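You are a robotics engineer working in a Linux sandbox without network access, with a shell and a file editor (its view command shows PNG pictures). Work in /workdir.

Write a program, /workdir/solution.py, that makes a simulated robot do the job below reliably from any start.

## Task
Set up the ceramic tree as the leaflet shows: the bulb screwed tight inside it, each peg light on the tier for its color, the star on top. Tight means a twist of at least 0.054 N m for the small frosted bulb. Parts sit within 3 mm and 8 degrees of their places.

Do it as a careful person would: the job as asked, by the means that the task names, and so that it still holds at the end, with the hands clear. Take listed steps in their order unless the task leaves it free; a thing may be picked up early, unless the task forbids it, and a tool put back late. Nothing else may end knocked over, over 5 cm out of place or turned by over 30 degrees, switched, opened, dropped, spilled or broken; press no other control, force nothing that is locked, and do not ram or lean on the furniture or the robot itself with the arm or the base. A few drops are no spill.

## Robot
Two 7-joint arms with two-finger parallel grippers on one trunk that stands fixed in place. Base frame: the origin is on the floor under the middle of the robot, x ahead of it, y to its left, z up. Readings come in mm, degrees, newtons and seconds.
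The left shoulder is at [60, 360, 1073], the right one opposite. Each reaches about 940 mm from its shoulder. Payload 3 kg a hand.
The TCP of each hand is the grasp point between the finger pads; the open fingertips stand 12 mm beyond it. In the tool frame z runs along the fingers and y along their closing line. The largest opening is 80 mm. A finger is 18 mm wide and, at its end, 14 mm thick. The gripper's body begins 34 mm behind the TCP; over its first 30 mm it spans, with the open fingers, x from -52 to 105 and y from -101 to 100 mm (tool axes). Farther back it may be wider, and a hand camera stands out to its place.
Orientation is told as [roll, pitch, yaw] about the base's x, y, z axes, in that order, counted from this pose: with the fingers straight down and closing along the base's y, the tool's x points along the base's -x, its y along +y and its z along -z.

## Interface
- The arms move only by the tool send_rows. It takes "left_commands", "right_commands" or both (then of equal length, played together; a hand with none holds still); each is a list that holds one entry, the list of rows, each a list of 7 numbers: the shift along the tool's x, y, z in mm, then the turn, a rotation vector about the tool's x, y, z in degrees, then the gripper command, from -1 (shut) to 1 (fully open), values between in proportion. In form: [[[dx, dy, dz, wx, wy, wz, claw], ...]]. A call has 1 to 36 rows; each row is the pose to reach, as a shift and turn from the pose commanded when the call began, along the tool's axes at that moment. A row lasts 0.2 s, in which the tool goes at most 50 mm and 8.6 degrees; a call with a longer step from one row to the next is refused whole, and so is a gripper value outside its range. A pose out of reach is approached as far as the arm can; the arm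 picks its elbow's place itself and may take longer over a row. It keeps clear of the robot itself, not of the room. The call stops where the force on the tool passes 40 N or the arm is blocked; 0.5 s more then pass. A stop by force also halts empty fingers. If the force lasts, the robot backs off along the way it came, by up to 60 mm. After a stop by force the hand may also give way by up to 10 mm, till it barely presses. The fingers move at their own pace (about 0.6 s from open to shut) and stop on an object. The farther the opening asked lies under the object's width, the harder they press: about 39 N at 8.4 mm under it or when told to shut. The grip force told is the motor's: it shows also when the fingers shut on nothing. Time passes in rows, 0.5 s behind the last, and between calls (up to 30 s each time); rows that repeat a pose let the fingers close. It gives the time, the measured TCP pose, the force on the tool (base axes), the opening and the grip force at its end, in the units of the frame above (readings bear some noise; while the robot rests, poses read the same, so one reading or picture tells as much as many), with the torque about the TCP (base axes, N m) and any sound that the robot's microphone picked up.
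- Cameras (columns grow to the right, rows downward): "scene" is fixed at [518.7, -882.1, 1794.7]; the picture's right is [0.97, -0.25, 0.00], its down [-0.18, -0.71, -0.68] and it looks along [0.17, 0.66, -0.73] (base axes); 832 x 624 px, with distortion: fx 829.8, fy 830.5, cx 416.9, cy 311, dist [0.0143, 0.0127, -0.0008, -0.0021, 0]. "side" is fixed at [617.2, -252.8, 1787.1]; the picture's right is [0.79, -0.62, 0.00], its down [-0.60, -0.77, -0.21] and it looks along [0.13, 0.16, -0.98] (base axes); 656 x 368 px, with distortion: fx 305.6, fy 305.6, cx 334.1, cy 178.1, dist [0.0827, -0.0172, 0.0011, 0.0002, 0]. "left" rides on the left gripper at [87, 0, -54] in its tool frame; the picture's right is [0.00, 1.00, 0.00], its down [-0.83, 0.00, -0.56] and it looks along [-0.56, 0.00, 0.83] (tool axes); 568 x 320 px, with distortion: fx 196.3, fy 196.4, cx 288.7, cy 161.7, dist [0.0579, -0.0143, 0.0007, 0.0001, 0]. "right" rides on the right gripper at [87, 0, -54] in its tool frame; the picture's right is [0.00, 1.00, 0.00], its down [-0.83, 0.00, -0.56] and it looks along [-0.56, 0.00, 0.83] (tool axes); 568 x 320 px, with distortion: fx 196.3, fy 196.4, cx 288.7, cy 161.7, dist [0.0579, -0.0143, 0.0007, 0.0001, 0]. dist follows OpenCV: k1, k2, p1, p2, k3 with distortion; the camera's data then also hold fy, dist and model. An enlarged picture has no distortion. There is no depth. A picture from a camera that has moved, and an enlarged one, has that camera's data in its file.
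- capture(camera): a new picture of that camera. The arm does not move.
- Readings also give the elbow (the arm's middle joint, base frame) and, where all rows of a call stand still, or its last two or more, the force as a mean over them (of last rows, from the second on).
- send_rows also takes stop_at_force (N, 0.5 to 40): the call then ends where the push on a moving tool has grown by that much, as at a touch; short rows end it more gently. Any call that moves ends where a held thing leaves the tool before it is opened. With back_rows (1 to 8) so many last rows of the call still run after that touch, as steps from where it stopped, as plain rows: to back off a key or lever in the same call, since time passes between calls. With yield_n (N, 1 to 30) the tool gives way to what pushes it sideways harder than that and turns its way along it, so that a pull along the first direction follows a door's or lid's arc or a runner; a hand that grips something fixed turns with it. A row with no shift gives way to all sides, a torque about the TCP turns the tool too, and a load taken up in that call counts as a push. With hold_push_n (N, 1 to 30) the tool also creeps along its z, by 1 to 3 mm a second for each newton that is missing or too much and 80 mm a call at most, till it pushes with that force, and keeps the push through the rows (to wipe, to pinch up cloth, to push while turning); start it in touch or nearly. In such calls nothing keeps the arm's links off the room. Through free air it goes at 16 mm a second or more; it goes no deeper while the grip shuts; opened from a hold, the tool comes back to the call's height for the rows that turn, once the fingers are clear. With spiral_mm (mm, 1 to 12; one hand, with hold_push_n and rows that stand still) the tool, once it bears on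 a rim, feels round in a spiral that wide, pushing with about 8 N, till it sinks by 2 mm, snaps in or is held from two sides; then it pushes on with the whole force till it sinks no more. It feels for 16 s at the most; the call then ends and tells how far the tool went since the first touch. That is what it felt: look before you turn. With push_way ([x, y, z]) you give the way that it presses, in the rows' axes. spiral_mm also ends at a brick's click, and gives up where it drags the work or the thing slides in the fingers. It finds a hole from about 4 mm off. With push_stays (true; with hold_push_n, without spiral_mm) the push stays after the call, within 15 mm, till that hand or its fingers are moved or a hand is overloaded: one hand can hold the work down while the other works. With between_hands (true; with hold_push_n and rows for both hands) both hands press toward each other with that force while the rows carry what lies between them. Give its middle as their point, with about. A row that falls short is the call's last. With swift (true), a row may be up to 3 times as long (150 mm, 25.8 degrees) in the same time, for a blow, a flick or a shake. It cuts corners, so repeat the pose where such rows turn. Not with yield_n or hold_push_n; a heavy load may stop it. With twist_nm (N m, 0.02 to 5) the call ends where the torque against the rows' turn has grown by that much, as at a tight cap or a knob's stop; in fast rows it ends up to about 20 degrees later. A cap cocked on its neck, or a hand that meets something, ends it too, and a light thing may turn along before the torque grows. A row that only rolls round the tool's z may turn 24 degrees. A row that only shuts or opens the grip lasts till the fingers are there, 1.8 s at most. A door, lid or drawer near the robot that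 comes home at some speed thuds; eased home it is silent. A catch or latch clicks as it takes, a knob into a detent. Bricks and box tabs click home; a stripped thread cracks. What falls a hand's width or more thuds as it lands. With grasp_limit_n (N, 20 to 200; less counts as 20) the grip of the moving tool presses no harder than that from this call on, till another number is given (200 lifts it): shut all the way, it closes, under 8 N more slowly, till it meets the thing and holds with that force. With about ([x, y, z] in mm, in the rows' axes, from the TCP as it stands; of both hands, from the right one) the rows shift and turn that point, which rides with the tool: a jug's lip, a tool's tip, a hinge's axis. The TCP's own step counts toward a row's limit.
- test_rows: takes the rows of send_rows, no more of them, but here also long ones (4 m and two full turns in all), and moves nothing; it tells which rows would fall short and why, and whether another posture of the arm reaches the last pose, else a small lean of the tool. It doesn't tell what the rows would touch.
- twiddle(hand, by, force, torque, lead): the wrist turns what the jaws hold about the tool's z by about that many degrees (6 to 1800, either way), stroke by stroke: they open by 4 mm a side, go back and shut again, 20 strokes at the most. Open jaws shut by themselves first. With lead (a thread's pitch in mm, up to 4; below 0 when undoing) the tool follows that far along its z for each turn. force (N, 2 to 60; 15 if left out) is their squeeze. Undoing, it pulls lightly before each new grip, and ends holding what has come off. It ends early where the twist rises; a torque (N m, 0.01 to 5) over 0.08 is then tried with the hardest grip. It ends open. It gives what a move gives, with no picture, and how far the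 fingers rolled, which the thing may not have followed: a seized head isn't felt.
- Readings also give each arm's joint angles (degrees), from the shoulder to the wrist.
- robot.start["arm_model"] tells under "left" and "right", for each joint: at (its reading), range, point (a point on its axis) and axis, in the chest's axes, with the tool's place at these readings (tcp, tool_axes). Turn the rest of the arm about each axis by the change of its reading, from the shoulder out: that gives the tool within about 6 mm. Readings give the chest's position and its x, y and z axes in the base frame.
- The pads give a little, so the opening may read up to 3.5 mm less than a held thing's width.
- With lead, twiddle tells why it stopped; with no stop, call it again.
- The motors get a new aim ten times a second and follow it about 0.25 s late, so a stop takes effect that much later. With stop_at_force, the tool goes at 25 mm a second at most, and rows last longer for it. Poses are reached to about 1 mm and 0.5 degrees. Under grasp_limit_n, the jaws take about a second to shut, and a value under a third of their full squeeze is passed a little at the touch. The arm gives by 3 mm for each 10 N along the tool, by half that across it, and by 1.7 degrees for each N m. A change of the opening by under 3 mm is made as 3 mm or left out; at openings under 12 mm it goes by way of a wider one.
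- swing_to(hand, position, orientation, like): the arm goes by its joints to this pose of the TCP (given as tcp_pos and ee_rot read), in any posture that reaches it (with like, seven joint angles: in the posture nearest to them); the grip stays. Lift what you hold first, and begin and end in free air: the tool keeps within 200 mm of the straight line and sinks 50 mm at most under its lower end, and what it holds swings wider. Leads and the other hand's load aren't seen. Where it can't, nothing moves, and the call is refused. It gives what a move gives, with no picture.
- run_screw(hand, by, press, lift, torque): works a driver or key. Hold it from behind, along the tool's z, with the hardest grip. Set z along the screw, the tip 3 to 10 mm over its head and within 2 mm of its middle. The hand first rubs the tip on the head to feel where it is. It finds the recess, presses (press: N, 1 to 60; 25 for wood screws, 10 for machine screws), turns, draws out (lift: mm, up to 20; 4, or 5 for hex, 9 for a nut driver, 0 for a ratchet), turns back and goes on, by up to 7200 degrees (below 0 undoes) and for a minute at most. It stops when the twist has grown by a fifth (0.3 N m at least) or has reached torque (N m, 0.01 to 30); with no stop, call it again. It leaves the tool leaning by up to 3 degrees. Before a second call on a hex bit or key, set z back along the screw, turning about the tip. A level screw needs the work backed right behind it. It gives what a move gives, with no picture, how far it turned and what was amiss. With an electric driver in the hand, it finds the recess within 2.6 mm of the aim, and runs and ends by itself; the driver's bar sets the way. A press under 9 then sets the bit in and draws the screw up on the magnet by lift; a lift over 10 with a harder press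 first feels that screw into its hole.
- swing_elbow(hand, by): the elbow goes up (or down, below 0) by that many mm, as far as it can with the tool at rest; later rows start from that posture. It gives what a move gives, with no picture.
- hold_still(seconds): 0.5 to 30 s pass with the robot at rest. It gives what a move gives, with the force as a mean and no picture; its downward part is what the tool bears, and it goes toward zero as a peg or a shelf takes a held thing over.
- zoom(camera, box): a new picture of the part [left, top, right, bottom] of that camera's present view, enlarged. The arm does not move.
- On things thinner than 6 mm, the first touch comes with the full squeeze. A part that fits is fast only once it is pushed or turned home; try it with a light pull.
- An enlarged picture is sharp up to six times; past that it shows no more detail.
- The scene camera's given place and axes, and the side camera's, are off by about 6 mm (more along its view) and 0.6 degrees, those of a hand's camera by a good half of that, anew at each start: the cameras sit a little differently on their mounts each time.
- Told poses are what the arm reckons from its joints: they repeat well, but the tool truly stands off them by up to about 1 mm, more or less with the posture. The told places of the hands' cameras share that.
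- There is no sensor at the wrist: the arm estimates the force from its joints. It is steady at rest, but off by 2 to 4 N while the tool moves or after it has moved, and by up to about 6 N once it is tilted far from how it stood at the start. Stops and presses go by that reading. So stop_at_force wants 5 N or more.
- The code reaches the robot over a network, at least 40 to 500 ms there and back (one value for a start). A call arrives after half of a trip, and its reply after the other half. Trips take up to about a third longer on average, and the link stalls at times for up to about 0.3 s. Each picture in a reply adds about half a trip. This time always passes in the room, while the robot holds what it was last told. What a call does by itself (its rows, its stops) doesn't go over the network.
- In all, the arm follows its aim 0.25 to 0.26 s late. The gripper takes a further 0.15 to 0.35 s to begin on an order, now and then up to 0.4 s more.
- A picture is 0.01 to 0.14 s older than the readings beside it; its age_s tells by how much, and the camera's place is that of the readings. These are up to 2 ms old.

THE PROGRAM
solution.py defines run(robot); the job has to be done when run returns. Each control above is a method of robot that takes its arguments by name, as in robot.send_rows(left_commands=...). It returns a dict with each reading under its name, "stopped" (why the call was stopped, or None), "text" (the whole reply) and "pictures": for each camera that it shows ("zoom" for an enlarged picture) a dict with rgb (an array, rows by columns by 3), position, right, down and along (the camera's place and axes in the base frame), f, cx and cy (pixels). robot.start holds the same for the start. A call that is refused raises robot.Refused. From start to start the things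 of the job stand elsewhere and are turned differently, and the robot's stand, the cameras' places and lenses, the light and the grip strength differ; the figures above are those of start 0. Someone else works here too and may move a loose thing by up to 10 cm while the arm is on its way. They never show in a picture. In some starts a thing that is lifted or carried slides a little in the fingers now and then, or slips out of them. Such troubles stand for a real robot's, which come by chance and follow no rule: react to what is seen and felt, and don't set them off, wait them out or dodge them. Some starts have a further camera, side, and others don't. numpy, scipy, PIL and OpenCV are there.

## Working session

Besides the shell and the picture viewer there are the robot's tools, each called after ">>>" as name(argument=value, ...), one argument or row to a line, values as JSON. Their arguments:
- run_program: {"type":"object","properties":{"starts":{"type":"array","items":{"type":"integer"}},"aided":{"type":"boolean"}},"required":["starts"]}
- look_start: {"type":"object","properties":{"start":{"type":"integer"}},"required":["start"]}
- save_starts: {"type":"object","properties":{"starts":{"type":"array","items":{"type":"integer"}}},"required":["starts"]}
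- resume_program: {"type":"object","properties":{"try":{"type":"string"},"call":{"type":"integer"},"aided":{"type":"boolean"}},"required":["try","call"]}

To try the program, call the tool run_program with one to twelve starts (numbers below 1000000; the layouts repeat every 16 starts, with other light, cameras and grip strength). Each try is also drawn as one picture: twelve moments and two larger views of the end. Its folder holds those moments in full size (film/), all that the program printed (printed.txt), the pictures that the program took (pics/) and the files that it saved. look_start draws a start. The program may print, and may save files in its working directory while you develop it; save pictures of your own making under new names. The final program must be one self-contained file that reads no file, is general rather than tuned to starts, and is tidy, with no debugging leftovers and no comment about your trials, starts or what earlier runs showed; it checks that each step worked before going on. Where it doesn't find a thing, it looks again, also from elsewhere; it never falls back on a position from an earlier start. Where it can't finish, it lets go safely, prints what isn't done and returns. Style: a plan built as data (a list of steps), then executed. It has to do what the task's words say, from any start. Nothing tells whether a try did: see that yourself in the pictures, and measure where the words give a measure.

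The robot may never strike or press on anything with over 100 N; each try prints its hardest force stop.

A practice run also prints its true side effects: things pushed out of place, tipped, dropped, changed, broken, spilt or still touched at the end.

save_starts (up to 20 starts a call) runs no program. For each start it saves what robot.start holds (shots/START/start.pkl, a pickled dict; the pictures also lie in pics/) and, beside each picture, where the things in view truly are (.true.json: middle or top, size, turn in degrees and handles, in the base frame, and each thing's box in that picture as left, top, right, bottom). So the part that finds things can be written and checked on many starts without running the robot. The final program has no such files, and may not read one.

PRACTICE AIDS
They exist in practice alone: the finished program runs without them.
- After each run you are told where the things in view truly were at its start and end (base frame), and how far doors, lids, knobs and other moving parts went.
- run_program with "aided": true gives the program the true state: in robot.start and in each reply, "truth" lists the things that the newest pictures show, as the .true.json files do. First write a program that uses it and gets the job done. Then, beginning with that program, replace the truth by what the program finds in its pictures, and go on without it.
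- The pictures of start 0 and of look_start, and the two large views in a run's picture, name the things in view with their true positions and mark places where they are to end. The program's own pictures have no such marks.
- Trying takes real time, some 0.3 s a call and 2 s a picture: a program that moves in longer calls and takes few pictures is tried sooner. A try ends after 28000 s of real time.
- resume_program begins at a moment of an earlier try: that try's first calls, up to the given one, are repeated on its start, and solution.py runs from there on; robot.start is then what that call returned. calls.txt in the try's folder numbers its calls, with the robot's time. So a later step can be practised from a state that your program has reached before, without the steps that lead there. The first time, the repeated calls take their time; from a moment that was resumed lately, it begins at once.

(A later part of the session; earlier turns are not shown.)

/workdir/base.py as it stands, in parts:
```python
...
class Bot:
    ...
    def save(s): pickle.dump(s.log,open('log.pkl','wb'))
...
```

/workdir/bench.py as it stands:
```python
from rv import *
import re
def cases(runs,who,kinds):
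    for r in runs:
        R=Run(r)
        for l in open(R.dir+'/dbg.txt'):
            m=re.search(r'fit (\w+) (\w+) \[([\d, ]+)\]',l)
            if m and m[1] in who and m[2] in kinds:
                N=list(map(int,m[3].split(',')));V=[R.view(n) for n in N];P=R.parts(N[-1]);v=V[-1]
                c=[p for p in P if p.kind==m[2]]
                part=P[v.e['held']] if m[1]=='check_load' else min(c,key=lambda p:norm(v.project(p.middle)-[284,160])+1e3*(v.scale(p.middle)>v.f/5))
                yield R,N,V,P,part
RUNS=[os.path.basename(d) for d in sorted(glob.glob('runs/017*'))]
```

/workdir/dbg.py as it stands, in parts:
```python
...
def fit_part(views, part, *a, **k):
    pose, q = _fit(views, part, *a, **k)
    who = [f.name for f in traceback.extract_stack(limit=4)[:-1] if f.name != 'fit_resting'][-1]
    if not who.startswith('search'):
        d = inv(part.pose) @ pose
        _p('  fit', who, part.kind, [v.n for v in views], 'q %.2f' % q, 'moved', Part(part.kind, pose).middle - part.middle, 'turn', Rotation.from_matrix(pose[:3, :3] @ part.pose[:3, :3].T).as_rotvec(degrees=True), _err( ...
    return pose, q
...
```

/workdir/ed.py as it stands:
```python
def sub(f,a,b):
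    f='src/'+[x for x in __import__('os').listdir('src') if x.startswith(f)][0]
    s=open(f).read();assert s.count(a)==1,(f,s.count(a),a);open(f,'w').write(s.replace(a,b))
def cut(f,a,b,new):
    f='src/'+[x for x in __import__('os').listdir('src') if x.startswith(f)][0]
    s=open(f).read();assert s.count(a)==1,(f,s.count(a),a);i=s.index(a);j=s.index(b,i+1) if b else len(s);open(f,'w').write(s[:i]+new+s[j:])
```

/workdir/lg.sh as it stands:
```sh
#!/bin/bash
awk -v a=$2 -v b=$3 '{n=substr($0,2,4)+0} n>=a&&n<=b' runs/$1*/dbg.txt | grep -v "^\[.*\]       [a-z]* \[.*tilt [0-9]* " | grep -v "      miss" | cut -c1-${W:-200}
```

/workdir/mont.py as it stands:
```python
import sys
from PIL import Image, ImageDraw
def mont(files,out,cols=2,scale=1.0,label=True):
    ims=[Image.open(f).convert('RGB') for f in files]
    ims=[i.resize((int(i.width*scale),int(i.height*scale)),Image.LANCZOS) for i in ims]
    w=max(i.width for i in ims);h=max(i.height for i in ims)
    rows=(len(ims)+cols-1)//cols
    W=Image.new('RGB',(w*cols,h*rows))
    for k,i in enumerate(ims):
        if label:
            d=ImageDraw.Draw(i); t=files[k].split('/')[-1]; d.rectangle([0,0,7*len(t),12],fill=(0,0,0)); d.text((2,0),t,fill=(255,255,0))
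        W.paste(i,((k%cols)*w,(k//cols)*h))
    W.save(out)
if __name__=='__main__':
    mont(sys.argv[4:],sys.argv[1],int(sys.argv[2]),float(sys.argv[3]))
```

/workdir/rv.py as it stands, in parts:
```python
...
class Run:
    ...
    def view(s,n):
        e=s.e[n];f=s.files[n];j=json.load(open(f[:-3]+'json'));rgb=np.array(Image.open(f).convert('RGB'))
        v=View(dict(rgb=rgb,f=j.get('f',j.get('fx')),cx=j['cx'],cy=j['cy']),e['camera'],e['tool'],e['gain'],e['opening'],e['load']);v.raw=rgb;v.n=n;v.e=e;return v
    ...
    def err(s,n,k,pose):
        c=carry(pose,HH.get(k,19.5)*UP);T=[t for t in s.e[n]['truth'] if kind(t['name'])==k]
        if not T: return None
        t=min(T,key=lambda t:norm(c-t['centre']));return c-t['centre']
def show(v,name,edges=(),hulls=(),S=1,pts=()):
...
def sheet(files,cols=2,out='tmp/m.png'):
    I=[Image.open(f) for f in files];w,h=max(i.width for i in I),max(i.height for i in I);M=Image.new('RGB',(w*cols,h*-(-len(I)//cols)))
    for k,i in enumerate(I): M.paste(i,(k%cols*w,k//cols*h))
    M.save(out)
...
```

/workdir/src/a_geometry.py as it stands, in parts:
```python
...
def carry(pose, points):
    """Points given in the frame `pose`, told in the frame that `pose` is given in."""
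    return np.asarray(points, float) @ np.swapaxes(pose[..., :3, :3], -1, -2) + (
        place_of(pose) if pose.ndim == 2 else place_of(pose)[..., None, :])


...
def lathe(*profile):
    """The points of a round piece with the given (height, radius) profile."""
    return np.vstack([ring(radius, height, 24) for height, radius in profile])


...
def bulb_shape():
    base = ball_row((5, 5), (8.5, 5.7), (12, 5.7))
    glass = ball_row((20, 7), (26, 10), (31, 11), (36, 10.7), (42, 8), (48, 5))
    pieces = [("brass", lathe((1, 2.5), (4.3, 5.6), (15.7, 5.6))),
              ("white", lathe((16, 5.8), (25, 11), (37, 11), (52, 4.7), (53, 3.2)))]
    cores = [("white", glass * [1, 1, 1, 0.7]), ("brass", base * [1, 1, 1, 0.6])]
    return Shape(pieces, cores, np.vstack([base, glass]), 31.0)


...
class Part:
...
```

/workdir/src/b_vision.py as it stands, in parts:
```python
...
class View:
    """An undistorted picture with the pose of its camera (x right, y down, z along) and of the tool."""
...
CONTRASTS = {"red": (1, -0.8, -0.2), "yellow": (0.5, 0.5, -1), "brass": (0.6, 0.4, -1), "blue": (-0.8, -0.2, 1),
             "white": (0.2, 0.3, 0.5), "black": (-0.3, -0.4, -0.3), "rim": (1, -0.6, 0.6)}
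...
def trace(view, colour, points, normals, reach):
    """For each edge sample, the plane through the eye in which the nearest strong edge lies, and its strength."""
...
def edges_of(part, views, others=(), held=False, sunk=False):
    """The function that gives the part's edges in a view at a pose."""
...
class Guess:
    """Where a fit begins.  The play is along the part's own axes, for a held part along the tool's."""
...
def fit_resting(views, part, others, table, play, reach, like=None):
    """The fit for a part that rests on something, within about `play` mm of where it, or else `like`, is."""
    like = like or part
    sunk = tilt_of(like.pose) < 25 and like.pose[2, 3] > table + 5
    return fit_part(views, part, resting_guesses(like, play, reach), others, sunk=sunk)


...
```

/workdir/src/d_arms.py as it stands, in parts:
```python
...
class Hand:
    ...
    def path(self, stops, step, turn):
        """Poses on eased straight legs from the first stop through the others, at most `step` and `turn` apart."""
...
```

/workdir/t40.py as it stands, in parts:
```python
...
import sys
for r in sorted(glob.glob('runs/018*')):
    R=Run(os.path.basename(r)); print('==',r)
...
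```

```bash
cd /workdir; W=175 ./lg.sh 018_start1600 146 240 | grep -v "send_rows" ; echo; W=175 ./lg.sh 018_start1605 240 466 | grep -v "send_rows" | grep -v boards
```

```text
[ 146  278.8] MOVE left bulb park lying [639.4 361.2 775.7] [  -0.8   -5.  -101.4] -> [716.8 436.8 766.8] [  0. -20. -45.] cost 3.95 skew 0.0 w 53
[ 148  283.8]   fit locate bulb [148] q 0.81 moved [-0.8 -0.3 -0. ] turn [ 0.5  2.3 -1.1] ERR [ 1.8 -0.7  1. ] tilt 93.1/90
[ 150  285.8]   fit locate bulb [148, 150] q 0.73 moved [-0.2 -1.  -1.4] turn [-0.3 -1.5  0.8] ERR [ 1.5 -1.7 -0.6] tilt 91.6/90
[ 156  297.2]   fit check_load bulb [156] q 0.79 moved [-0.1 -0.3  0.3] turn [ 0.2 -1.3 -0.1] ERR [ 1.7 -0.2  0. ] tilt 88.9/89
[ 160  304.9]   WORLD small frosted bulb [717. 437. 762.] -> [710. 443. 761.] tcp dist 10
[ 162  306.9]   fit locate bulb [162] q 0.10 moved [-3.1  4.3  0.4] turn [-7.   7.  10.4] ERR [ 4.4 -2.4  1.9] tilt 99.9/90
[ 162  306.9] TROUBLE run:2069 | <lambda>:2044 | mount:1951 | clear:1933 | <genexpr>:1933 | park:1855 | transfer:1835 | place:1852 | locate:1655 the bulb part is not where it 
[ 172  324.9]      swing_to l [ 490.1  450.2 1103.5] [ 0.2 -0.1  0.2] w 65.5 F [ 0.4 -1.8  0.2] Tz 0.03 {'hand': 'left', 'position': [490.0, 450.2, 1103.2], 'orientation': [0,
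[ 178  332.3] IDENTIFY True 16 table 750.7253451272716 4s
[ 178  332.3]       boards [(array([740.3, 255.3]), 175, array([144.5, 109.9])), (array([ 741.3, -205.3]), 178, array([109.7,  85.4]))]
[ 183  347.5]   fit locate bulb [181, 183] q 0.63 moved [-0.3  0.3 -0.6] turn [ 0.2 -0.1 -0.6] ERR [ 2.4 -1.7  0. ] tilt 88.9/90
[ 183  347.5]   fit locate bulb [181, 183] q 0.64 moved [-0.3  0.3 -0.6] turn [ 0.2 -0.1 -0.7] ERR [ 2.4 -1.7  0. ] tilt 88.9/90
[ 185  354.8]      swing_to l [ 490.   450.3 1103.2] [-0.1  0.   0. ] w 65.5 F [ 1.4 -0.4  0.9] Tz 0.06 {'hand': 'left', 'position': [490.0, 450.2, 1103.2], 'orientation': [0,
[ 189  363.3]   fit locate red [187, 189] q 0.82 moved [ 0.2  0.8 -0.5] turn [ 0.2  0.  -0.1] ERR [0.1 0.4 0.3] tilt 95.3/95
[ 191  370.3]      swing_to r [ 490.3 -449.6 1103.5] [ 0.1 -0.1  0.2] w 23.4 F [0.5 2.  2.1] Tz -0.04 {'hand': 'right', 'position': [490.0, -449.8, 1103.2], 'orientation': [0,
[ 195  380.2]   fit locate blue [193, 195] q 0.79 moved [ 2.9 -0.1 -0.1] turn [0.6 0.7 0.1] ERR [ 2.7 -1.5  0.5] tilt 92.8/93
[ 196  380.2] MOVE left bulb park lying [715.4 444.6 764.5] [ 0.  -1.1 47.1] -> [600.  440.  765.2] [ 0.  0. 30.] cost 3.31 skew 0 w 22
[ 198  387.2]   fit locate bulb [198] q 0.95 moved [-2.5  0.6  1.1] turn [-0.3  0.3 -0.1] ERR [-0.1 -1.1  1.2] tilt 89.3/90
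[ 200  389.3]   fit locate bulb [198, 200] q 0.85 moved [ 0.3  0.5 -1. ] turn [ 0.2 -0.2 -0.1] ERR [ 0.2 -0.5  0.1] tilt 89.0/90
[ 206  399.5]   fit check_load bulb [206] q 0.83 moved [0.1 0.5 0. ] turn [-0.6  1.1 -0.5] ERR [-0.9 -0.7  0.5] tilt 91.0/91
[ 212  409.2]   fit locate bulb [212] q 1.00 moved [-1.2 -0.5  1. ] turn [-0.1  0.2 -0.3] ERR [-1.1 -0.7  1.7] tilt 90.2/90
[ 216  417.5]   fit locate bulb [214, 216] q 0.51 moved [ 3.2 -1.3 -2. ] turn [ 0.5 -0.9 -1.8] ERR [ 2.  -1.9 -0.3] tilt 89.2/90
[ 216  417.5]   fit locate bulb [214, 216] q 0.52 moved [ 3.1 -1.3 -1.9] turn [ 0.4 -0.8 -2. ] ERR [ 2.  -1.9 -0.3] tilt 89.3/90
[ 217  417.5] MOVE left bulb seat lying [601.9 438.1 766. ] [ 0.  44.2 27.9] -> [671.1  55.8 823.7] [  0.  -45.  -89.5] cost 2.51 skew 0.0 w 22
[ 219  425.2]   fit locate bulb [219] q 0.94 moved [-2.1  1.4  1.8] turn [-1.1  2.1  2. ] ERR [-0.1 -0.7  1.7] tilt 91.6/90
[ 221  427.3]   fit locate bulb [219, 221] q 0.88 moved [-0.4 -0.1 -0.8] turn [ 0.  -0.1  0.1] ERR [-0.5 -0.8  0.9] tilt 91.5/90
[ 227  442.0]   fit check_load bulb [227] q 0.88 moved [-0.4  1.9  0.4] turn [-0.9  0.   0. ] ERR [ 2.3  0.2 -0.3] tilt 1.1/2
[ 228  442.0]   fit locate stand [228] q 1.00 moved [ 2.8 -1.   0. ] turn [ 0.  0. -0.] ERR [ 2.9 -2.5  0.7] tilt 0.0/0 yaw 0.5/-29.0
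[ 230  444.9]   fit check_load bulb [230] q 0.85 moved [ 0.   0.5 -0. ] turn [ 0.2 -0.   0.1] ERR [ 2.5  0.1 -0.2] tilt 0.3/1
[ 230  444.9]   fit locate stand [228, 230] q 0.98 moved [ 0.  -0.9 -0.5] turn [0.  0.  0.1] ERR [ 2.9 -3.4  0.2] tilt 0.0/0 yaw 0.6/-29.0
[ 233  448.5]   fit height_over bulb [233] q 0.85 moved [-0.  -1.5  0.5] turn [0.6 0.  0.1] ERR [ 2.1 -1.3  0.4] tilt 0.8/1
[ 233  448.5]    HEIGHT_OVER 5.706
[ 235  450.1]   fit check_load bulb [235] q 0.84 moved [-0.   0.8 -0.4] turn [-0.4  0.  -0.1] ERR [ 2.2  0.9 -1.3] tilt 0.4/1
[ 235  450.1]   fit locate stand [235] q 1.00 moved [ 0.  -0.2 -0.2] turn [0.  0.  0.1] ERR [ 3.  -3.7  0. ] tilt 0.0/0 yaw 0.7/-29.0
[ 238  453.7]   fit height_over bulb [238] q 0.82 moved [ 0.  -1.5  0.6] turn [0.6 0.  0. ] ERR [ 2.5 -0.8  0.1] tilt 0.6/1
[ 238  453.7]    HEIGHT_OVER 5.594
[ 240  455.3]   fit check_load bulb [240] q 0.74 moved [ 0.   0.7 -0.4] turn [-0.7 -0.  -0. ] ERR [ 3.   1.7 -0.9] tilt 0.7/1
[ 240  455.3]   fit locate stand [240] q 1.00 moved [ 0.  -0.3  0.1] turn [0. 0. 0.] ERR [ 3.  -3.9  0.1] tilt 0.0/0 yaw 0.7/-29.0

[ 244  503.0]   fit locate stand [244] q 1.00 moved [-1.2 -1.2 -1.2] turn [0.  0.  0.3] ERR [-1.3 -2.2  0.1] tilt 0.0/0 yaw 15.3/165.0
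[ 245  503.0] MOVE left bulb park lying [763.8 237.  765.7] [-0.  -0.  75.4] -> [599.9 200.  765.7] [0. 0. 0.] cost 6.54 skew -30 w 22
[ 247  510.3]   fit locate bulb [247] q 0.89 moved [ 1.   2.8 -1.8] turn [ 0.6 -0.6 -0.3] ERR [-1.   3.  -0.4] tilt 90.9/90
[ 249  512.3]   fit locate bulb [247, 249] q 0.88 moved [ 0.1  0.4 -0.7] turn [ 0.1 -0.  -0.1] ERR [-0.9  3.4 -1.1] tilt 91.0/90
[ 255  524.9]   fit check_load bulb [255] q 0.68 moved [-23.2   1.4  18.7] turn [  0.3   9.7 -10.9] ERR [-20.4   2.9  16.1] tilt 80.3/88
[ 257  528.6] TROUBLE run:2069 | <lambda>:2044 | mount:1951 | clear:1933 | <genexpr>:1933 | park:1855 | transfer:1835 | place:1844 | set_down:1752 | hold_over:1742 there is no
[ 260  540.0]   WORLD green ceramic tree [781. 360. 857.] -> [783. 353. 860.] tcp dist 133
[ 261  542.7]   WORLD small frosted bulb [791. 249. 777.] -> [801. 252. 762.] tcp dist 22
[ 262  544.5]   WORLD green ceramic tree [783. 353. 860.] -> [780. 361. 857.] tcp dist 126
[ 270  558.6]      swing_to l [ 490.   450.1 1103.5] [-0.2  0.1 -0.1] w 44.2 F [ 0.6 -0.6 -0.2] Tz 0.01 {'hand': 'left', 'position': [489.9, 450.0, 1103.3], 'orientation': [0,
[ 276  565.9] IDENTIFY True 16 table 751.2762082420937 4s
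[ 282  586.1]   fit locate bulb [279, 282] q 0.82 moved [-3.2  0.4  2. ] turn [ 0.7 -1.2  0.5] ERR [-2.7 -0.2  3.1] tilt 97.4/97
[ 284  593.3]      swing_to l [ 489.7  450.5 1103.7] [ 0.1  0.1 -0.3] w 44.2 F [ 0.3  0.  -1.1] Tz -0.12 {'hand': 'left', 'position': [489.9, 450.0, 1103.3], 'orientation': [0
[ 288  602.1]   fit locate red [286, 288] q 0.62 moved [ 0.8 -1.8 -1.2] turn [-0.5 -0.8 -0.4] ERR [ 0.6 -0.5  0.1] tilt 94.8/95
[ 288  602.1]   fit locate red [286, 288] q 0.62 moved [ 0.8 -1.8 -1.2] turn [-148.6  100.6  -13.6] ERR [ 0.6 -0.5  0.1] tilt 94.9/95
[ 290  610.8]      swing_to r [ 490.3 -450.5 1103.3] [ 0.2 -0.2  0.1] w 23.4 F [ 1.  -1.1  0.9] Tz 0.06 {'hand': 'right', 'position': [489.9, -450.0, 1103.3], 'orientation': [
[ 291  610.8] MOVE left bulb park lying [794.9 247.8 769.3] [  -6.4   35.7 -102.3] -> [599.9 200.  767.4] [   0.   20. -150.] cost 7.79 skew -45 w 22
[ 293  616.1]   fit locate bulb [293] q 0.92 moved [ 0.3 -0.8 -0.4] turn [ 1.8 -2.4 -0.5] ERR [-2.3 -1.   2.9] tilt 100.4/97
[ 295  618.0]   fit locate bulb [293, 295] q 0.84 moved [-0.1  0.5 -4.3] turn [-2.8  4.   0.3] ERR [-2.4 -0.5 -1.8] tilt 95.5/97
[ 301  629.3]   fit check_load bulb [301] q 0.65 moved [3.5 2.3 8.8] turn [ -4.4   4.1 -21.7] ERR [-1.1  1.9  7.6] tilt 84.7/98
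[ 303  633.1] TROUBLE run:2069 | <lambda>:2044 | mount:1951 | clear:1933 | <genexpr>:1933 | park:1855 | transfer:1835 | place:1844 | set_down:1752 | hold_over:1742 there is no
[ 307  648.0]   WORLD small frosted bulb [807. 244. 764.] -> [811. 247. 762.] tcp dist 13
[ 321  670.9] IDENTIFY True 16 table 751.2762082420937 4s
[ 327  691.5]   fit locate bulb [324, 327] q 0.93 moved [-2.7  0.3  1.7] turn [ 0.5 -0.4  0.5] ERR [-2.   0.2  2.8] tilt 97.2/97
[ 329  698.6]      swing_to l [ 489.7  449.6 1103.5] [-0.1 -0.1 -0. ] w 49.5 F [ 1.1 -1.1 -0.7] Tz -0.06 {'hand': 'left', 'position': [489.9, 450.0, 1103.3], 'orientation': [0
[ 333  707.3]   fit locate red [331, 333] q 0.60 moved [ 0.4 -1.8  3.6] turn [0.5 0.8 0.8] ERR [ 0.4 -0.6  0.3] tilt 94.4/95
[ 333  707.3]   fit locate red [331, 333] q 0.60 moved [ 0.4 -1.8  3.6] turn [0.5 0.8 0.8] ERR [ 0.4 -0.6  0.3] tilt 94.4/95
[ 335  715.8]      swing_to r [ 489.8 -450.2 1103.5] [ 0.  -0.2 -0.1] w 23.4 F [ 1.7 -0.7 -0.4] Tz 0.08 {'hand': 'right', 'position': [489.9, -450.0, 1103.3], 'orientation': [
[ 336  715.8] MOVE left bulb park lying [806.2 243.2 767.6] [-3.6 -6.2 85.4] -> [599.9 200.  765.7] [  0.   0. -30.] cost 6.29 skew -30 w 22
[ 338  720.3]   fit locate bulb [338] q 0.79 moved [ 1.2  2.5 -2.4] turn [ 0.3 -0.2 -0.1] ERR [-0.8  2.7  0.5] tilt 97.5/97
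[ 340  722.2]   fit locate bulb [338, 340] q 0.78 moved [ 0.1  0.7 -0.9] turn [ 0.3 -0.2 -0.2] ERR [-0.7  3.4 -0.4] tilt 97.9/97
[ 346  735.4]   fit check_load bulb [346] q 0.33 moved [ 0.2 -0.6 -1.1] turn [ 2.9  5.5 -8.3] ERR [ 2.  -1.8 -1.6] tilt 83.7/90
[ 346  735.4] TROUBLE run:2069 | <lambda>:2044 | mount:1951 | clear:1933 | <genexpr>:1933 | park:1855 | transfer:1835 | place:1844 | set_down:1750 | bring_over:1736 | check_lo
[ 364  769.6] IDENTIFY True 16 table 751.2762082420937 3s
[ 370  789.8]   fit locate bulb [367, 370] q 0.91 moved [-2.6  0.1  2.4] turn [ 1.7 -1.   1.1] ERR [-2.5 -0.3  3.2] tilt 95.8/96
[ 372  797.0]      swing_to l [ 490.1  450.2 1103.3] [-0.1 -0.2 -0.1] w 44.6 F [0.  0.4 1.4] Tz -0.22 {'hand': 'left', 'position': [489.9, 450.0, 1103.3], 'orientation': [0, 0
[ 376  805.7]   fit locate red [374, 376] q 0.62 moved [ 0.1 -1.9 -1.1] turn [0.3 0.5 0.7] ERR [-0.  -0.7  0.2] tilt 94.8/95
[ 376  805.7]   fit locate red [374, 376] q 0.62 moved [ 0.1 -1.9 -1.1] turn [0.3 0.5 0.7] ERR [-0.  -0.7  0.2] tilt 94.8/95
[ 378  814.0]      swing_to r [ 489.7 -450.2 1103.3] [0. 0. 0.] w 23.4 F [ 0.7 -1.3  1.1] Tz 0.08 {'hand': 'right', 'position': [489.9, -450.0, 1103.3], 'orientation': [0, 0, 
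[ 379  814.0] MOVE left bulb park lying [820.2 239.2 770.1] [   0.    35.8 -116.7] -> [599.9 200.  767.7] [ 0. 30. 60.] cost 3.70 skew 0.0 w 22
[ 381  819.8]   fit locate bulb [381] q 0.90 moved [-0.2 -0.2 -1. ] turn [ 2.1 -1.1  0.1] ERR [-2.8 -0.5  2.4] tilt 98.2/96
[ 383  821.7]   fit locate bulb [381, 383] q 0.84 moved [ 0.3  0.3 -2.6] turn [-1.5  0.8  0. ] ERR [-2.5 -0.2 -0.4] tilt 96.5/96
[ 390  839.4]   fit check_load bulb [390] q 0.90 moved [-1.3 -1.7  1.5] turn [ 1.1 -0.5 -5.9] ERR [-1.8  0.8  0.5] tilt 88.7/88
[ 396  849.2]   fit locate bulb [396] q 0.99 moved [-0.2  2.5  0.7] turn [-2.4  1.4  0.3] ERR [-1.5  1.6  2.2] tilt 92.8/90
[ 401  863.3]   fit locate bulb [399, 401] q 0.84 moved [ 1.4 -2.  -2. ] turn [ 2.4 -1.4  0.1] ERR [-0.1 -0.5  0. ] tilt 90.1/90
[ 403  871.4]      swing_to r [ 490.  -449.9 1102.8] [-0.1 -0.2  0.1] w 23.4 F [ 0.9 -1.2  0.2] Tz 0.15 {'hand': 'right', 'position': [489.9, -450.0, 1103.3], 'orientation': [
[ 404  871.4] MOVE left bulb seat lying [601.1 200.5 766.5] [-0.  37.1 60.3] -> [766.6 105.1 824.3] [ -0.  -53.   45.2] cost 3.13 skew 0.0 w 22
[ 406  875.3]   fit locate bulb [406] q 0.99 moved [-1.2  2.3  0.5] turn [-1.4  0.8  0. ] ERR [-1.3  1.9  0.7] tilt 91.7/90
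[ 408  877.2]   fit locate bulb [406, 408] q 0.91 moved [-0.1 -0.3 -1.6] turn [-0.1  0.  -0.1] ERR [-1.4  1.6 -0.9] tilt 91.8/90
[ 414  889.5]   fit check_load bulb [414] q 0.77 moved [-1.9 -2.  -1.8] turn [ 1.3 -0.9  0. ] ERR [-1.3  0.3  0.5] tilt 1.5/2
[ 415  889.5]   fit locate stand [415] q 0.90 moved [-0.4  2.   2.9] turn [ 0.  0. -0.] ERR [1.  2.  4.1] tilt 0.0/0 yaw 15.2/165.0
[ 417  892.3]   fit check_load bulb [417] q 0.66 moved [-0.4 -0.3 -0.2] turn [0.1 0.2 0.1] ERR [-1.2  0.1  0.4] tilt 0.6/1
[ 417  892.3]   fit locate stand [415, 417] q 0.90 moved [-3.2 -3.2  2.4] turn [0.  0.  0.5] ERR [-2.2 -1.2  6.5] tilt 0.0/0 yaw 15.7/165.0
[ 420  895.4]   fit height_over bulb [420] q 0.83 moved [0.3 0.3 0.3] turn [-0.1  0.   0.3] ERR [-1.3  0.7  0.2] tilt 0.3/0
[ 420  895.4]    HEIGHT_OVER 4.132
[ 422  898.5]   WORLD small frosted bulb [768. 107. 826.] -> [769. 109. 818.] tcp dist 14
[ 424  900.5]   fit sits_well bulb [424] q 0.98 moved [ 1.5  1.7 -4.8] turn [-1.9  1.9 -1.9] ERR [-0.9  0.3  2.2] tilt 2.7/0
[ 426  907.4]      swing_to l [ 490.   450.2 1103.6] [ 0.3 -0.1  0. ] w 34.0 F [ 0.4 -0.7  1.1] Tz 0.08 {'hand': 'left', 'position': [489.9, 450.0, 1103.3], 'orientation': [0,
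[ 431  922.1]   fit sits_well bulb [428, 431] q 0.75 moved [ 2.6 -0.4 -6. ] turn [ 0.1 -0.5  0.1] ERR [ 0.4 -1.6  1.1] tilt 0.5/0
[ 431  922.1] TROUBLE run:2069 | <lambda>:2044 | mount:1945 | <genexpr>:1945 | transfer:1835 | place:1850 | confirm:1808 the bulb part is not in its seat
[ 446  944.4] IDENTIFY False 15 table 751.2762082420937 4s
[ 460  973.7] IDENTIFY False 15 table 751.2762082420937 6s
[ 464  987.4]   fit locate red [462, 464] q 0.60 moved [ 0.8 -1.1 -1.2] turn [-0.3 -0.4  0.2] ERR [ 0.7 -0.3  0.1] tilt 94.7/95
[ 464  987.4]   fit locate red [462, 464] q 0.60 moved [ 0.8 -1.1 -1.2] turn [-0.3 -0.5  0.2] ERR [ 0.6 -0.3  0.1] tilt 94.8/95
[ 466  994.8]      swing_to r [ 490.  -449.6 1103.5] [0.  0.1 0.2] w 23.4 F [ 1.3 -1.3  0.8] Tz 0.07 {'hand': 'right', 'position': [489.9, -450.0, 1103.3], 'orientation': [0, 
[ 466  994.8] MOVE left bulb park up [769.5 108.  828.3] [ 0.  0. -0.] -> [769.5 108.  828.3] [0. 0. 0.] cost 0.12 skew 0.0 w 22
```

```bash
cd /workdir; python3 - <<'E'
from rv import *
F=[]
for r,N in (('018_start1605',(414,415,417,420)),('018_start1600',(227,228,230,233))):
    R=Run(r)
    for n in N: F.append(show(R.view(n),f'{r}_{n}',S=0.8))
sheet([F[k] for k in (0,4,1,5,2,6,3,7)],2)
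E
```

```text
(no output)
```

View /workdir/tmp/m.png

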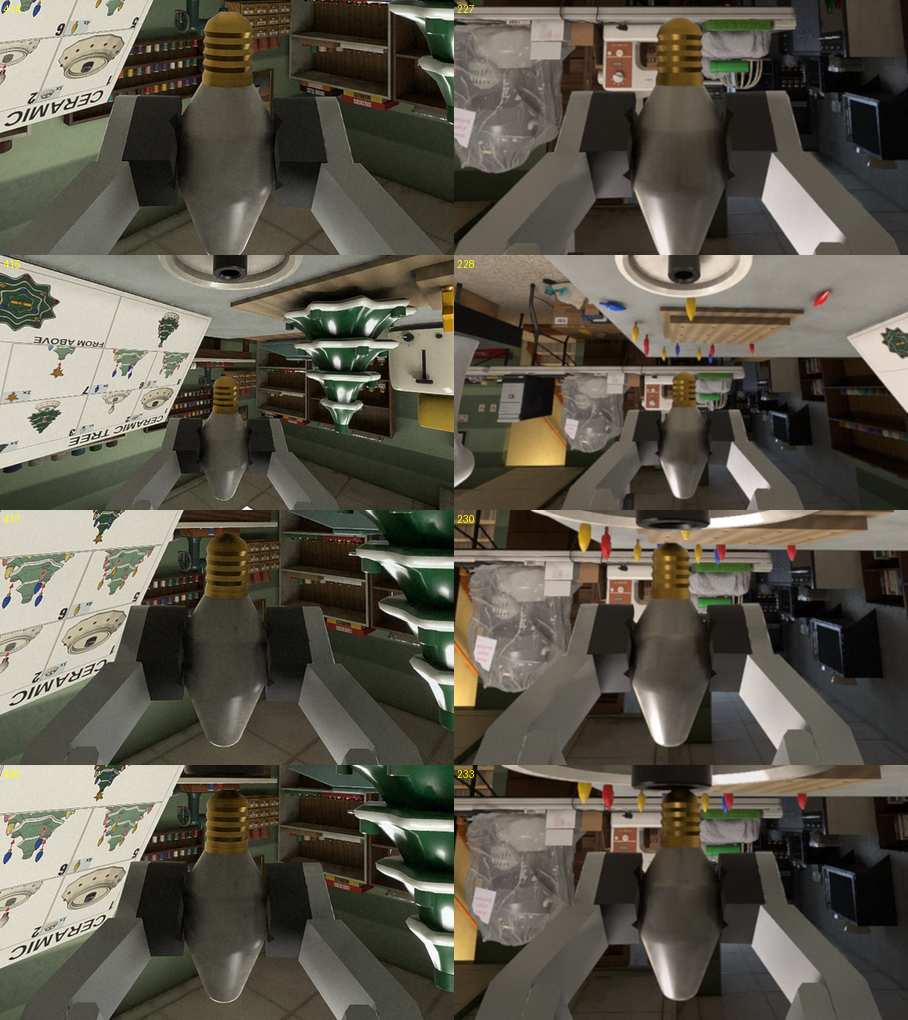

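```bash
cd /workdir; cat > t44.py <<'E'
from bench import *
RUNS=[os.path.basename(d) for d in sorted(glob.glob('runs/017*')+glob.glob('runs/018*'))]
def resid(V,part,pose,P,held):
    E=edges_of(part,V,P if not held else (),held);out=[]
    for v in V:
        for c,pts,n in E(v,pose):
            if not len(pts): continue
            pl,st=trace(v,c,pts,n,1.2);miss=np.sum(pl*(pts-v.eye),1);L=carry(inv(pose),pts)
            out+= [(c=='brass',l[2],np.hypot(*l[:2]),-m,s) for l,m,s in zip(L,miss,st)]
    return out
for who,held in (('locate',False),('check_load',True)):
    A=[];M=[]
    for R,N,V,P,part in cases(RUNS,[who],['bulb']):
        v=V[-1]
        if held:
            part=Part('bulb',v.tool@v.e['grasp'])
            if not part.upright: continue
            pose,q=fit_part(V,part,[Guess(part.pose,(1,.3,1,1,1,1),3.)],held=True)
        else:
            if len(V)<2 or part.upright: continue
            pose,q=fit_resting(V,part,P,750,2,3)
        if q>.7: A+=resid(V,part,pose,P,held);M.append(q)
    A=np.array(A);print(who,len(M))
    for b in (1,0):
        for lo,hi in ((0,1.2),(1.2,4),(4,8),(8,12),(12,15.6),(15.6,16.1),(16.1,20),(20,24),(24,28),(28,33),(33,38),(38,43),(43,48),(48,51.9),(51.9,52.9),(52.9,54)):
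            s=A[(A[:,0]==b)&(A[:,1]>=lo)&(A[:,1]<hi)&(A[:,4]>.8)]
            if len(s)>10: print('  brass' if b else '  white',lo,hi,len(s),'med %.2f'%np.median(s[:,3]),'iqr %.2f'%np.subtract(*np.percentile(s[:,3],[75,25])))
R=Run('018_start1600');v=R.view(227);p=Part('bulb',v.tool@v.e['grasp']);pose,q=fit_part([v],p,[Guess(p.pose,(1,.3,1,1,1,1),3.)],held=True)
a=show(v,'a',S=2.5,edges=list(edges_of(p,[v],(),True)(v,p.pose)));b=show(v,'b',S=2.5,edges=list(edges_of(p,[v],(),True)(v,pose)))
for f in (a,b): Image.open(f).crop((450,0,970,800)).save(f)
sheet([a,b])
E
python3 t44.py
```

```text
locate 39
  brass 0 1.2 699 med -0.08 iqr 0.33
  brass 1.2 4 909 med 0.15 iqr 0.30
  brass 4 8 1587 med -0.16 iqr 0.26
  brass 8 12 1050 med -0.20 iqr 0.30
  brass 12 15.6 817 med -0.14 iqr 0.30
  white 15.6 16.1 41 med -0.27 iqr 0.22
  white 16.1 20 636 med -0.21 iqr 0.24
  white 20 24 739 med -0.20 iqr 0.24
  white 24 28 1093 med -0.16 iqr 0.27
  white 28 33 856 med -0.02 iqr 0.16
  white 33 38 1149 med -0.06 iqr 0.22
  white 38 43 884 med 0.02 iqr 0.19
  white 43 48 873 med -0.06 iqr 0.18
  white 48 51.9 649 med -0.14 iqr 0.19
  white 51.9 52.9 534 med -0.23 iqr 0.26
  white 52.9 54 331 med -0.07 iqr 0.30
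check_load 25
  brass 0 1.2 181 med -0.23 iqr 0.20
  brass 1.2 4 374 med -0.16 iqr 0.24
  brass 4 8 427 med -0.38 iqr 0.22
  brass 8 12 390 med -0.41 iqr 0.21
  brass 12 15.6 328 med -0.31 iqr 0.25
  brass 15.6 16.1 15 med -0.11 iqr 0.19
  white 15.6 16.1 22 med -0.17 iqr 0.47
  white 16.1 20 250 med -0.34 iqr 0.27
  white 20 24 220 med -0.31 iqr 0.64
  white 38 43 285 med -0.21 iqr 0.16
  white 43 48 310 med -0.23 iqr 0.13
  white 48 51.9 241 med -0.28 iqr 0.11
  white 51.9 52.9 146 med -0.31 iqr 0.16
  white 52.9 54 91 med -0.27 iqr 0.18
```

View /workdir/tmp/m.png

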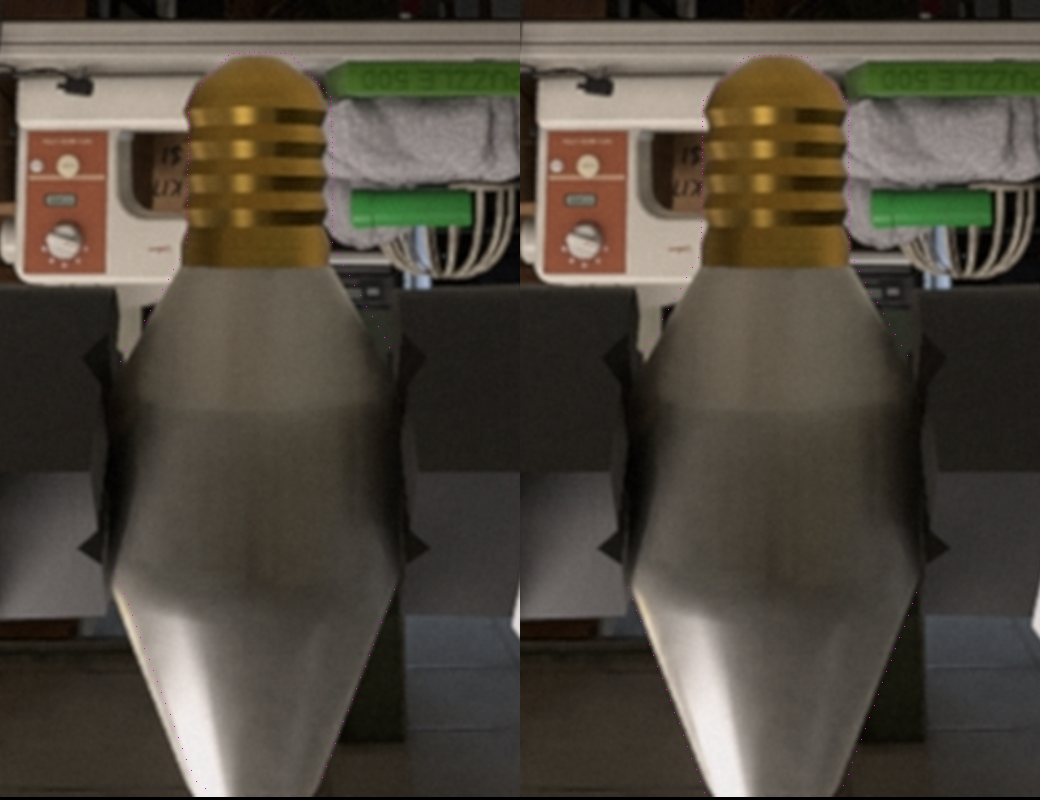

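```bash
cd /workdir; python3 - <<'E'
from ed import *
sub('a','''[("brass", lathe((1, 2.5), (4.3, 5.6), (15.7, 5.6))),
              ("white", lathe((16, 5.8), (25, 11), (37, 11), (52, 4.7), (53, 3.2)))]''','''[("brass", lathe((0, 0.8), (0.7, 2.6), (2.2, 4.3), (4.3, 5.5), (15.7, 5.5))),
              ("white", lathe((16, 5.7), (25, 10.9), (37, 11), (52, 4.6), (53, 3.1)))]''')
E
sed -i 's/        if q>.7: A+=resid(V,part,pose,P,held);M.append(q)/        if q>.7:\n            A+=resid(V,part,pose,P,held);M.append(q)\n            if held: print(R.dir[5:],N,"q %.2f"%q,"moved(cam)",(Part("bulb",pose).middle-part.middle)@v.camera[:3,:3])/' t44.py; python3 t44.py
```

```text
locate 39
  brass 0 1.2 779 med -0.09 iqr 0.28
  brass 1.2 4 1144 med 0.07 iqr 0.33
  brass 4 8 1327 med -0.02 iqr 0.27
  brass 8 12 1007 med -0.08 iqr 0.28
  brass 12 15.6 800 med -0.01 iqr 0.29
  white 15.6 16.1 38 med -0.09 iqr 0.21
  white 16.1 20 643 med 0.00 iqr 0.19
  white 20 24 741 med 0.00 iqr 0.19
  white 24 28 1090 med -0.00 iqr 0.26
  white 28 33 861 med 0.07 iqr 0.18
  white 33 38 1186 med -0.01 iqr 0.24
  white 38 43 865 med 0.05 iqr 0.20
  white 43 48 893 med -0.00 iqr 0.20
  white 48 51.9 641 med -0.06 iqr 0.23
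  white 51.9 52.9 533 med -0.10 iqr 0.35
  white 52.9 54 323 med -0.01 iqr 0.35
017_start12 [52] q 0.95 moved(cam) [-0.2 -0.8  0.5]
017_start12 [55] q 0.93 moved(cam) [0.  0.4 0.7]
017_start12 [58] q 0.83 moved(cam) [-0.   0.5  0.9]
017_start3 [105] q 0.90 moved(cam) [-0.6  0.6 -0. ]
017_start3 [108] q 0.90 moved(cam) [-0.   0.6  0.8]
017_start3 [111] q 0.82 moved(cam) [-0.   0.7  1.1]
017_start6 [102] q 0.93 moved(cam) [-0.1 -0.6  1.1]
017_start6 [105] q 0.89 moved(cam) [-0.   0.5  1. ]
017_start6 [108] q 0.84 moved(cam) [-0.   0.4  0.8]
017_start7 [115] q 0.89 moved(cam) [0.4 2.5 1.3]
017_start7 [118] q 0.95 moved(cam) [0.  0.8 1.3]
017_start7 [121] q 0.71 moved(cam) [-0.   0.3  0.5]
018_start1600 [227] q 0.88 moved(cam) [-0.4  0.8 -0.6]
018_start1600 [230] q 0.86 moved(cam) [0.  0.5 0.7]
018_start1600 [235] q 0.85 moved(cam) [-0.   0.3  0.5]
018_start1600 [240] q 0.81 moved(cam) [0.  0.4 0.6]
018_start1600 [245] q 0.71 moved(cam) [ 0.  -1.3 -1.6]
018_start1603 [133] q 0.85 moved(cam) [-0.3  0.3  0.8]
018_start1603 [136] q 0.81 moved(cam) [-0.   0.7  1. ]
018_start1605 [414] q 0.80 moved(cam) [-0.  -1.  -1.1]
018_start1606 [97] q 0.94 moved(cam) [-0.5 -0.4  1.9]
018_start1606 [100] q 0.81 moved(cam) [-0.   0.6  1. ]
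018_start1607 [108] q 0.86 moved(cam) [ 0.9 -0.9  0.1]
018_start1607 [111] q 0.84 moved(cam) [0.1 0.7 1.2]
018_start1612 [91] q 0.88 moved(cam) [-0.1 -1.3 -1. ]
018_start1612 [94] q 0.90 moved(cam) [0.  0.7 1. ]
check_load 26
  brass 0 1.2 244 med -0.19 iqr 0.19
  brass 1.2 4 363 med -0.02 iqr 0.19
  brass 4 8 413 med -0.20 iqr 0.25
  brass 8 12 421 med -0.26 iqr 0.25
  brass 12 15.6 327 med -0.12 iqr 0.28
  brass 15.6 16.1 11 med 0.14 iqr 0.09
  white 15.6 16.1 20 med 0.07 iqr 0.28
  white 16.1 20 260 med -0.02 iqr 0.31
  white 20 24 233 med -0.01 iqr 0.35
  white 33 38 13 med -0.07 iqr 0.25
  white 38 43 310 med -0.09 iqr 0.19
  white 43 48 326 med -0.10 iqr 0.16
  white 48 51.9 259 med -0.13 iqr 0.13
  white 51.9 52.9 142 med -0.17 iqr 0.17
  white 52.9 54 102 med -0.14 iqr 0.22
```

```bash
cd /workdir; cat > t45.py <<'E'
import rv
from bench import *
RUNS=[os.path.basename(d) for d in sorted(glob.glob('runs/018*'))]
def mk(k):
    def contrast(self, colour):
        if colour not in self.cache:
            c=self.rgb @ np.array(CONTRASTS[colour], np.float32)
            if k and colour in ('red','yellow','blue','brass'): c=c*(0.7+k)/(self.rgb.max(2)+k)
            self.cache[colour]=c
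        return self.cache[colour]
    return contrast
K=[0,1.0,0.4,0.15];out={}
for who in ('check_load','locate','sits_well'):
  for R,N,V,P,part in cases(RUNS,[who],['red','yellow','blue','star']):
    v=V[-1]
    if who=='check_load':
        part=Part(part.kind,v.tool@v.e['grasp'])
        if not part.upright: continue
    res=[]
    for k in K:
        View.contrast=mk(k)
        for x in V: x.cache={}
        if who=='check_load': pose,q=fit_part(V,part,[Guess(part.pose,(1,.3,1,1,1,1),3.)],held=True)
        elif who=='locate': pose,q=fit_resting(V,part,P,750,2,3)
        else: pose,q=fit_part(V,part,[Guess(part.pose,(1,1,2,3,3,2),3.)],P,sunk=True)
        e=R.err(N[-1],part.kind,pose)
        res.append((q,norm(e) if e is not None else np.nan,norm(Part(part.kind,pose).middle-part.middle)))
    out.setdefault((who,part.kind),[]).append(res)
np.set_printoptions(precision=2)
for key,r in sorted(out.items()):
    r=np.array(r);print(key,len(r))
    for i,k in enumerate(K): print('   k',k,'q',np.percentile(r[:,i,0],[0,5,25,50]),'err',np.nanpercentile(r[:,i,1],[50,90,100]),'moved',np.percentile(r[:,i,2],[50,90,100]))
E
time python3 t45.py
```

```text
('check_load', 'blue') 23
   k 0 q [0.45 0.51 0.62 0.68] err [1.29 2.04 3.32] moved [0.91 2.01 3.09]
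   k 1.0 q [0.61 0.63 0.73 0.78] err [1.11 1.92 2.65] moved [0.88 1.75 2.39]
   k 0.4 q [0.67 0.69 0.79 0.85] err [1.13 2.1  2.46] moved [1.02 2.   2.68]
   k 0.15 q [0.72 0.76 0.82 0.88] err [1.09 1.95 2.61] moved [0.89 2.15 2.88]
('check_load', 'red') 51
   k 0 q [0.24 0.69 0.76 0.82] err [1.53 2.59 4.6 ] moved [0.57 1.53 3.13]
   k 1.0 q [0.32 0.72 0.85 0.88] err [1.51 2.6  6.16] moved [0.66 1.56 2.82]
   k 0.4 q [0.31 0.76 0.87 0.91] err [1.63 2.73 7.11] moved [0.71 1.43 2.92]
   k 0.15 q [0.34 0.81 0.87 0.92] err [1.7  3.29 7.58] moved [0.78 1.3  3.06]
('check_load', 'star') 6
   k 0 q [0.7  0.71 0.73 0.78] err [2.7  2.97 2.98] moved [0.73 1.2  1.49]
   k 1.0 q [0.7  0.71 0.76 0.87] err [2.75 3.05 3.06] moved [0.76 1.14 1.39]
   k 0.4 q [0.7  0.71 0.79 0.86] err [2.75 3.06 3.1 ] moved [0.78 1.08 1.24]
   k 0.15 q [0.64 0.67 0.77 0.84] err [2.39 2.92 3.02] moved [0.61 0.94 1.05]
('check_load', 'yellow') 39
   k 0 q [0.14 0.49 0.62 0.76] err [1.57 2.73 4.28] moved [0.56 1.33 4.28]
   k 1.0 q [0.42 0.61 0.71 0.8 ] err [1.39 2.46 3.47] moved [0.66 1.47 2.26]
   k 0.4 q [0.57 0.63 0.75 0.82] err [1.29 2.62 3.39] moved [0.82 1.72 2.61]
   k 0.15 q [0.67 0.72 0.77 0.84] err [1.42 2.58 3.4 ] moved [0.93 1.88 2.88]
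('locate', 'blue') 63
   k 0 q [0.59 0.6  0.66 0.77] err [1.87 3.22 3.42] moved [1.78 3.11 3.81]
   k 1.0 q [0.63 0.65 0.77 0.81] err [1.95 3.23 3.44] moved [1.79 3.11 3.8 ]
   k 0.4 q [0.62 0.69 0.8  0.85] err [1.96 3.29 3.79] moved [1.85 3.12 3.85]
   k 0.15 q [0.65 0.72 0.81 0.87] err [1.98 3.33 3.99] moved [1.86 3.14 3.85]
('locate', 'red') 130
   k 0 q [0.   0.   0.58 0.68] err [  0.99   3.5  138.7 ] moved [1.81 2.75 6.2 ]
   k 1.0 q [0.   0.   0.68 0.76] err [  1.14   3.61 138.37] moved [1.8  2.8  7.08]
   k 0.4 q [0.   0.   0.73 0.81] err [  1.15   3.67 138.79] moved [1.79 2.77 7.56]
   k 0.15 q [0.   0.01 0.77 0.82] err [  1.14   3.67 137.7 ] moved [1.78 2.73 7.41]
('locate', 'star') 6
   k 0 q [0.93 0.93 0.94 0.95] err [1.75 2.4  2.58] moved [1.62 2.5  2.68]
   k 1.0 q [0.91 0.92 0.94 0.96] err [1.73 2.38 2.6 ] moved [1.65 2.49 2.7 ]
   k 0.4 q [0.9  0.91 0.93 0.95] err [1.74 2.37 2.65] moved [1.67 2.48 2.74]
   k 0.15 q [0.88 0.89 0.92 0.94] err [1.73 2.34 2.61] moved [1.66 2.46 2.72]
('locate', 'yellow') 55
   k 0 q [0.54 0.57 0.64 0.81] err [1.75 2.17 2.4 ] moved [1.33 2.91 4.53]
   k 1.0 q [0.58 0.63 0.71 0.81] err [1.76 2.15 2.35] moved [1.53 3.12 4.59]
   k 0.4 q [0.6  0.63 0.74 0.83] err [1.78 2.16 2.34] moved [1.54 3.2  4.54]
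   k 0.15 q [0.61 0.62 0.77 0.82] err [1.83 2.19 2.64] moved [1.55 3.1  4.51]
('sits_well', 'blue') 45
   k 0 q [0.83 0.91 1.   1.  ] err [1.53 2.46 2.77] moved [1.52 3.35 3.5 ]
   k 1.0 q [0.86 0.89 0.94 0.98] err [1.48 2.43 2.68] moved [1.59 3.14 3.28]
   k 0.4 q [0.81 0.86 0.94 0.94] err [1.6  2.26 2.84] moved [1.71 3.1  3.36]
   k 0.15 q [0.77 0.85 0.9  0.94] err [1.67 2.45 2.97] moved [1.8  3.06 3.52]
('sits_well', 'red') 90
   k 0 q [0.   0.   0.   0.43] err [1.99 2.4  4.02] moved [1.44 4.   5.32]
   k 1.0 q [0.   0.   0.   0.42] err [1.98 2.48 4.04] moved [1.79 3.96 5.42]
   k 0.4 q [0.   0.   0.   0.37] err [1.98 2.7  4.04] moved [1.56 4.09 5.59]
   k 0.15 q [0.   0.   0.   0.39] err [2.05 3.04 4.05] moved [1.87 4.11 5.74]
('sits_well', 'star') 16
   k 0 q [0.81 0.83 0.89 0.98] err [1.42 1.88 2.18] moved [1.39 3.55 4.94]
   k 1.0 q [0.71 0.74 0.88 0.95] err [1.31 1.83 1.87] moved [1.41 3.55 4.88]
   k 0.4 q [0.53 0.64 0.85 0.9 ] err [1.29 1.86 2.21] moved [1.45 3.67 4.87]
   k 0.15 q [0.55 0.59 0.78 0.87] err [1.3  1.92 2.14] moved [1.41 3.73 4.87]
('sits_well', 'yellow') 60
   k 0 q [0.   0.   0.   0.06] err [1.77 2.45 2.78] moved [0.59 1.97 2.4 ]
   k 1.0 q [0.   0.   0.   0.07] err [1.82 2.47 2.7 ] moved [0.7  2.22 2.92]
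   k 0.4 q [0.   0.   0.   0.08] err [1.91 2.47 2.85] moved [0.65 2.69 3.25]
   k 0.15 q [0.   0.   0.   0.09] err [1.89 2.47 2.98] moved [0.65 2.76 3.58]
real	0m53.157s
user	0m52.764s
sys	0m0.256s
```

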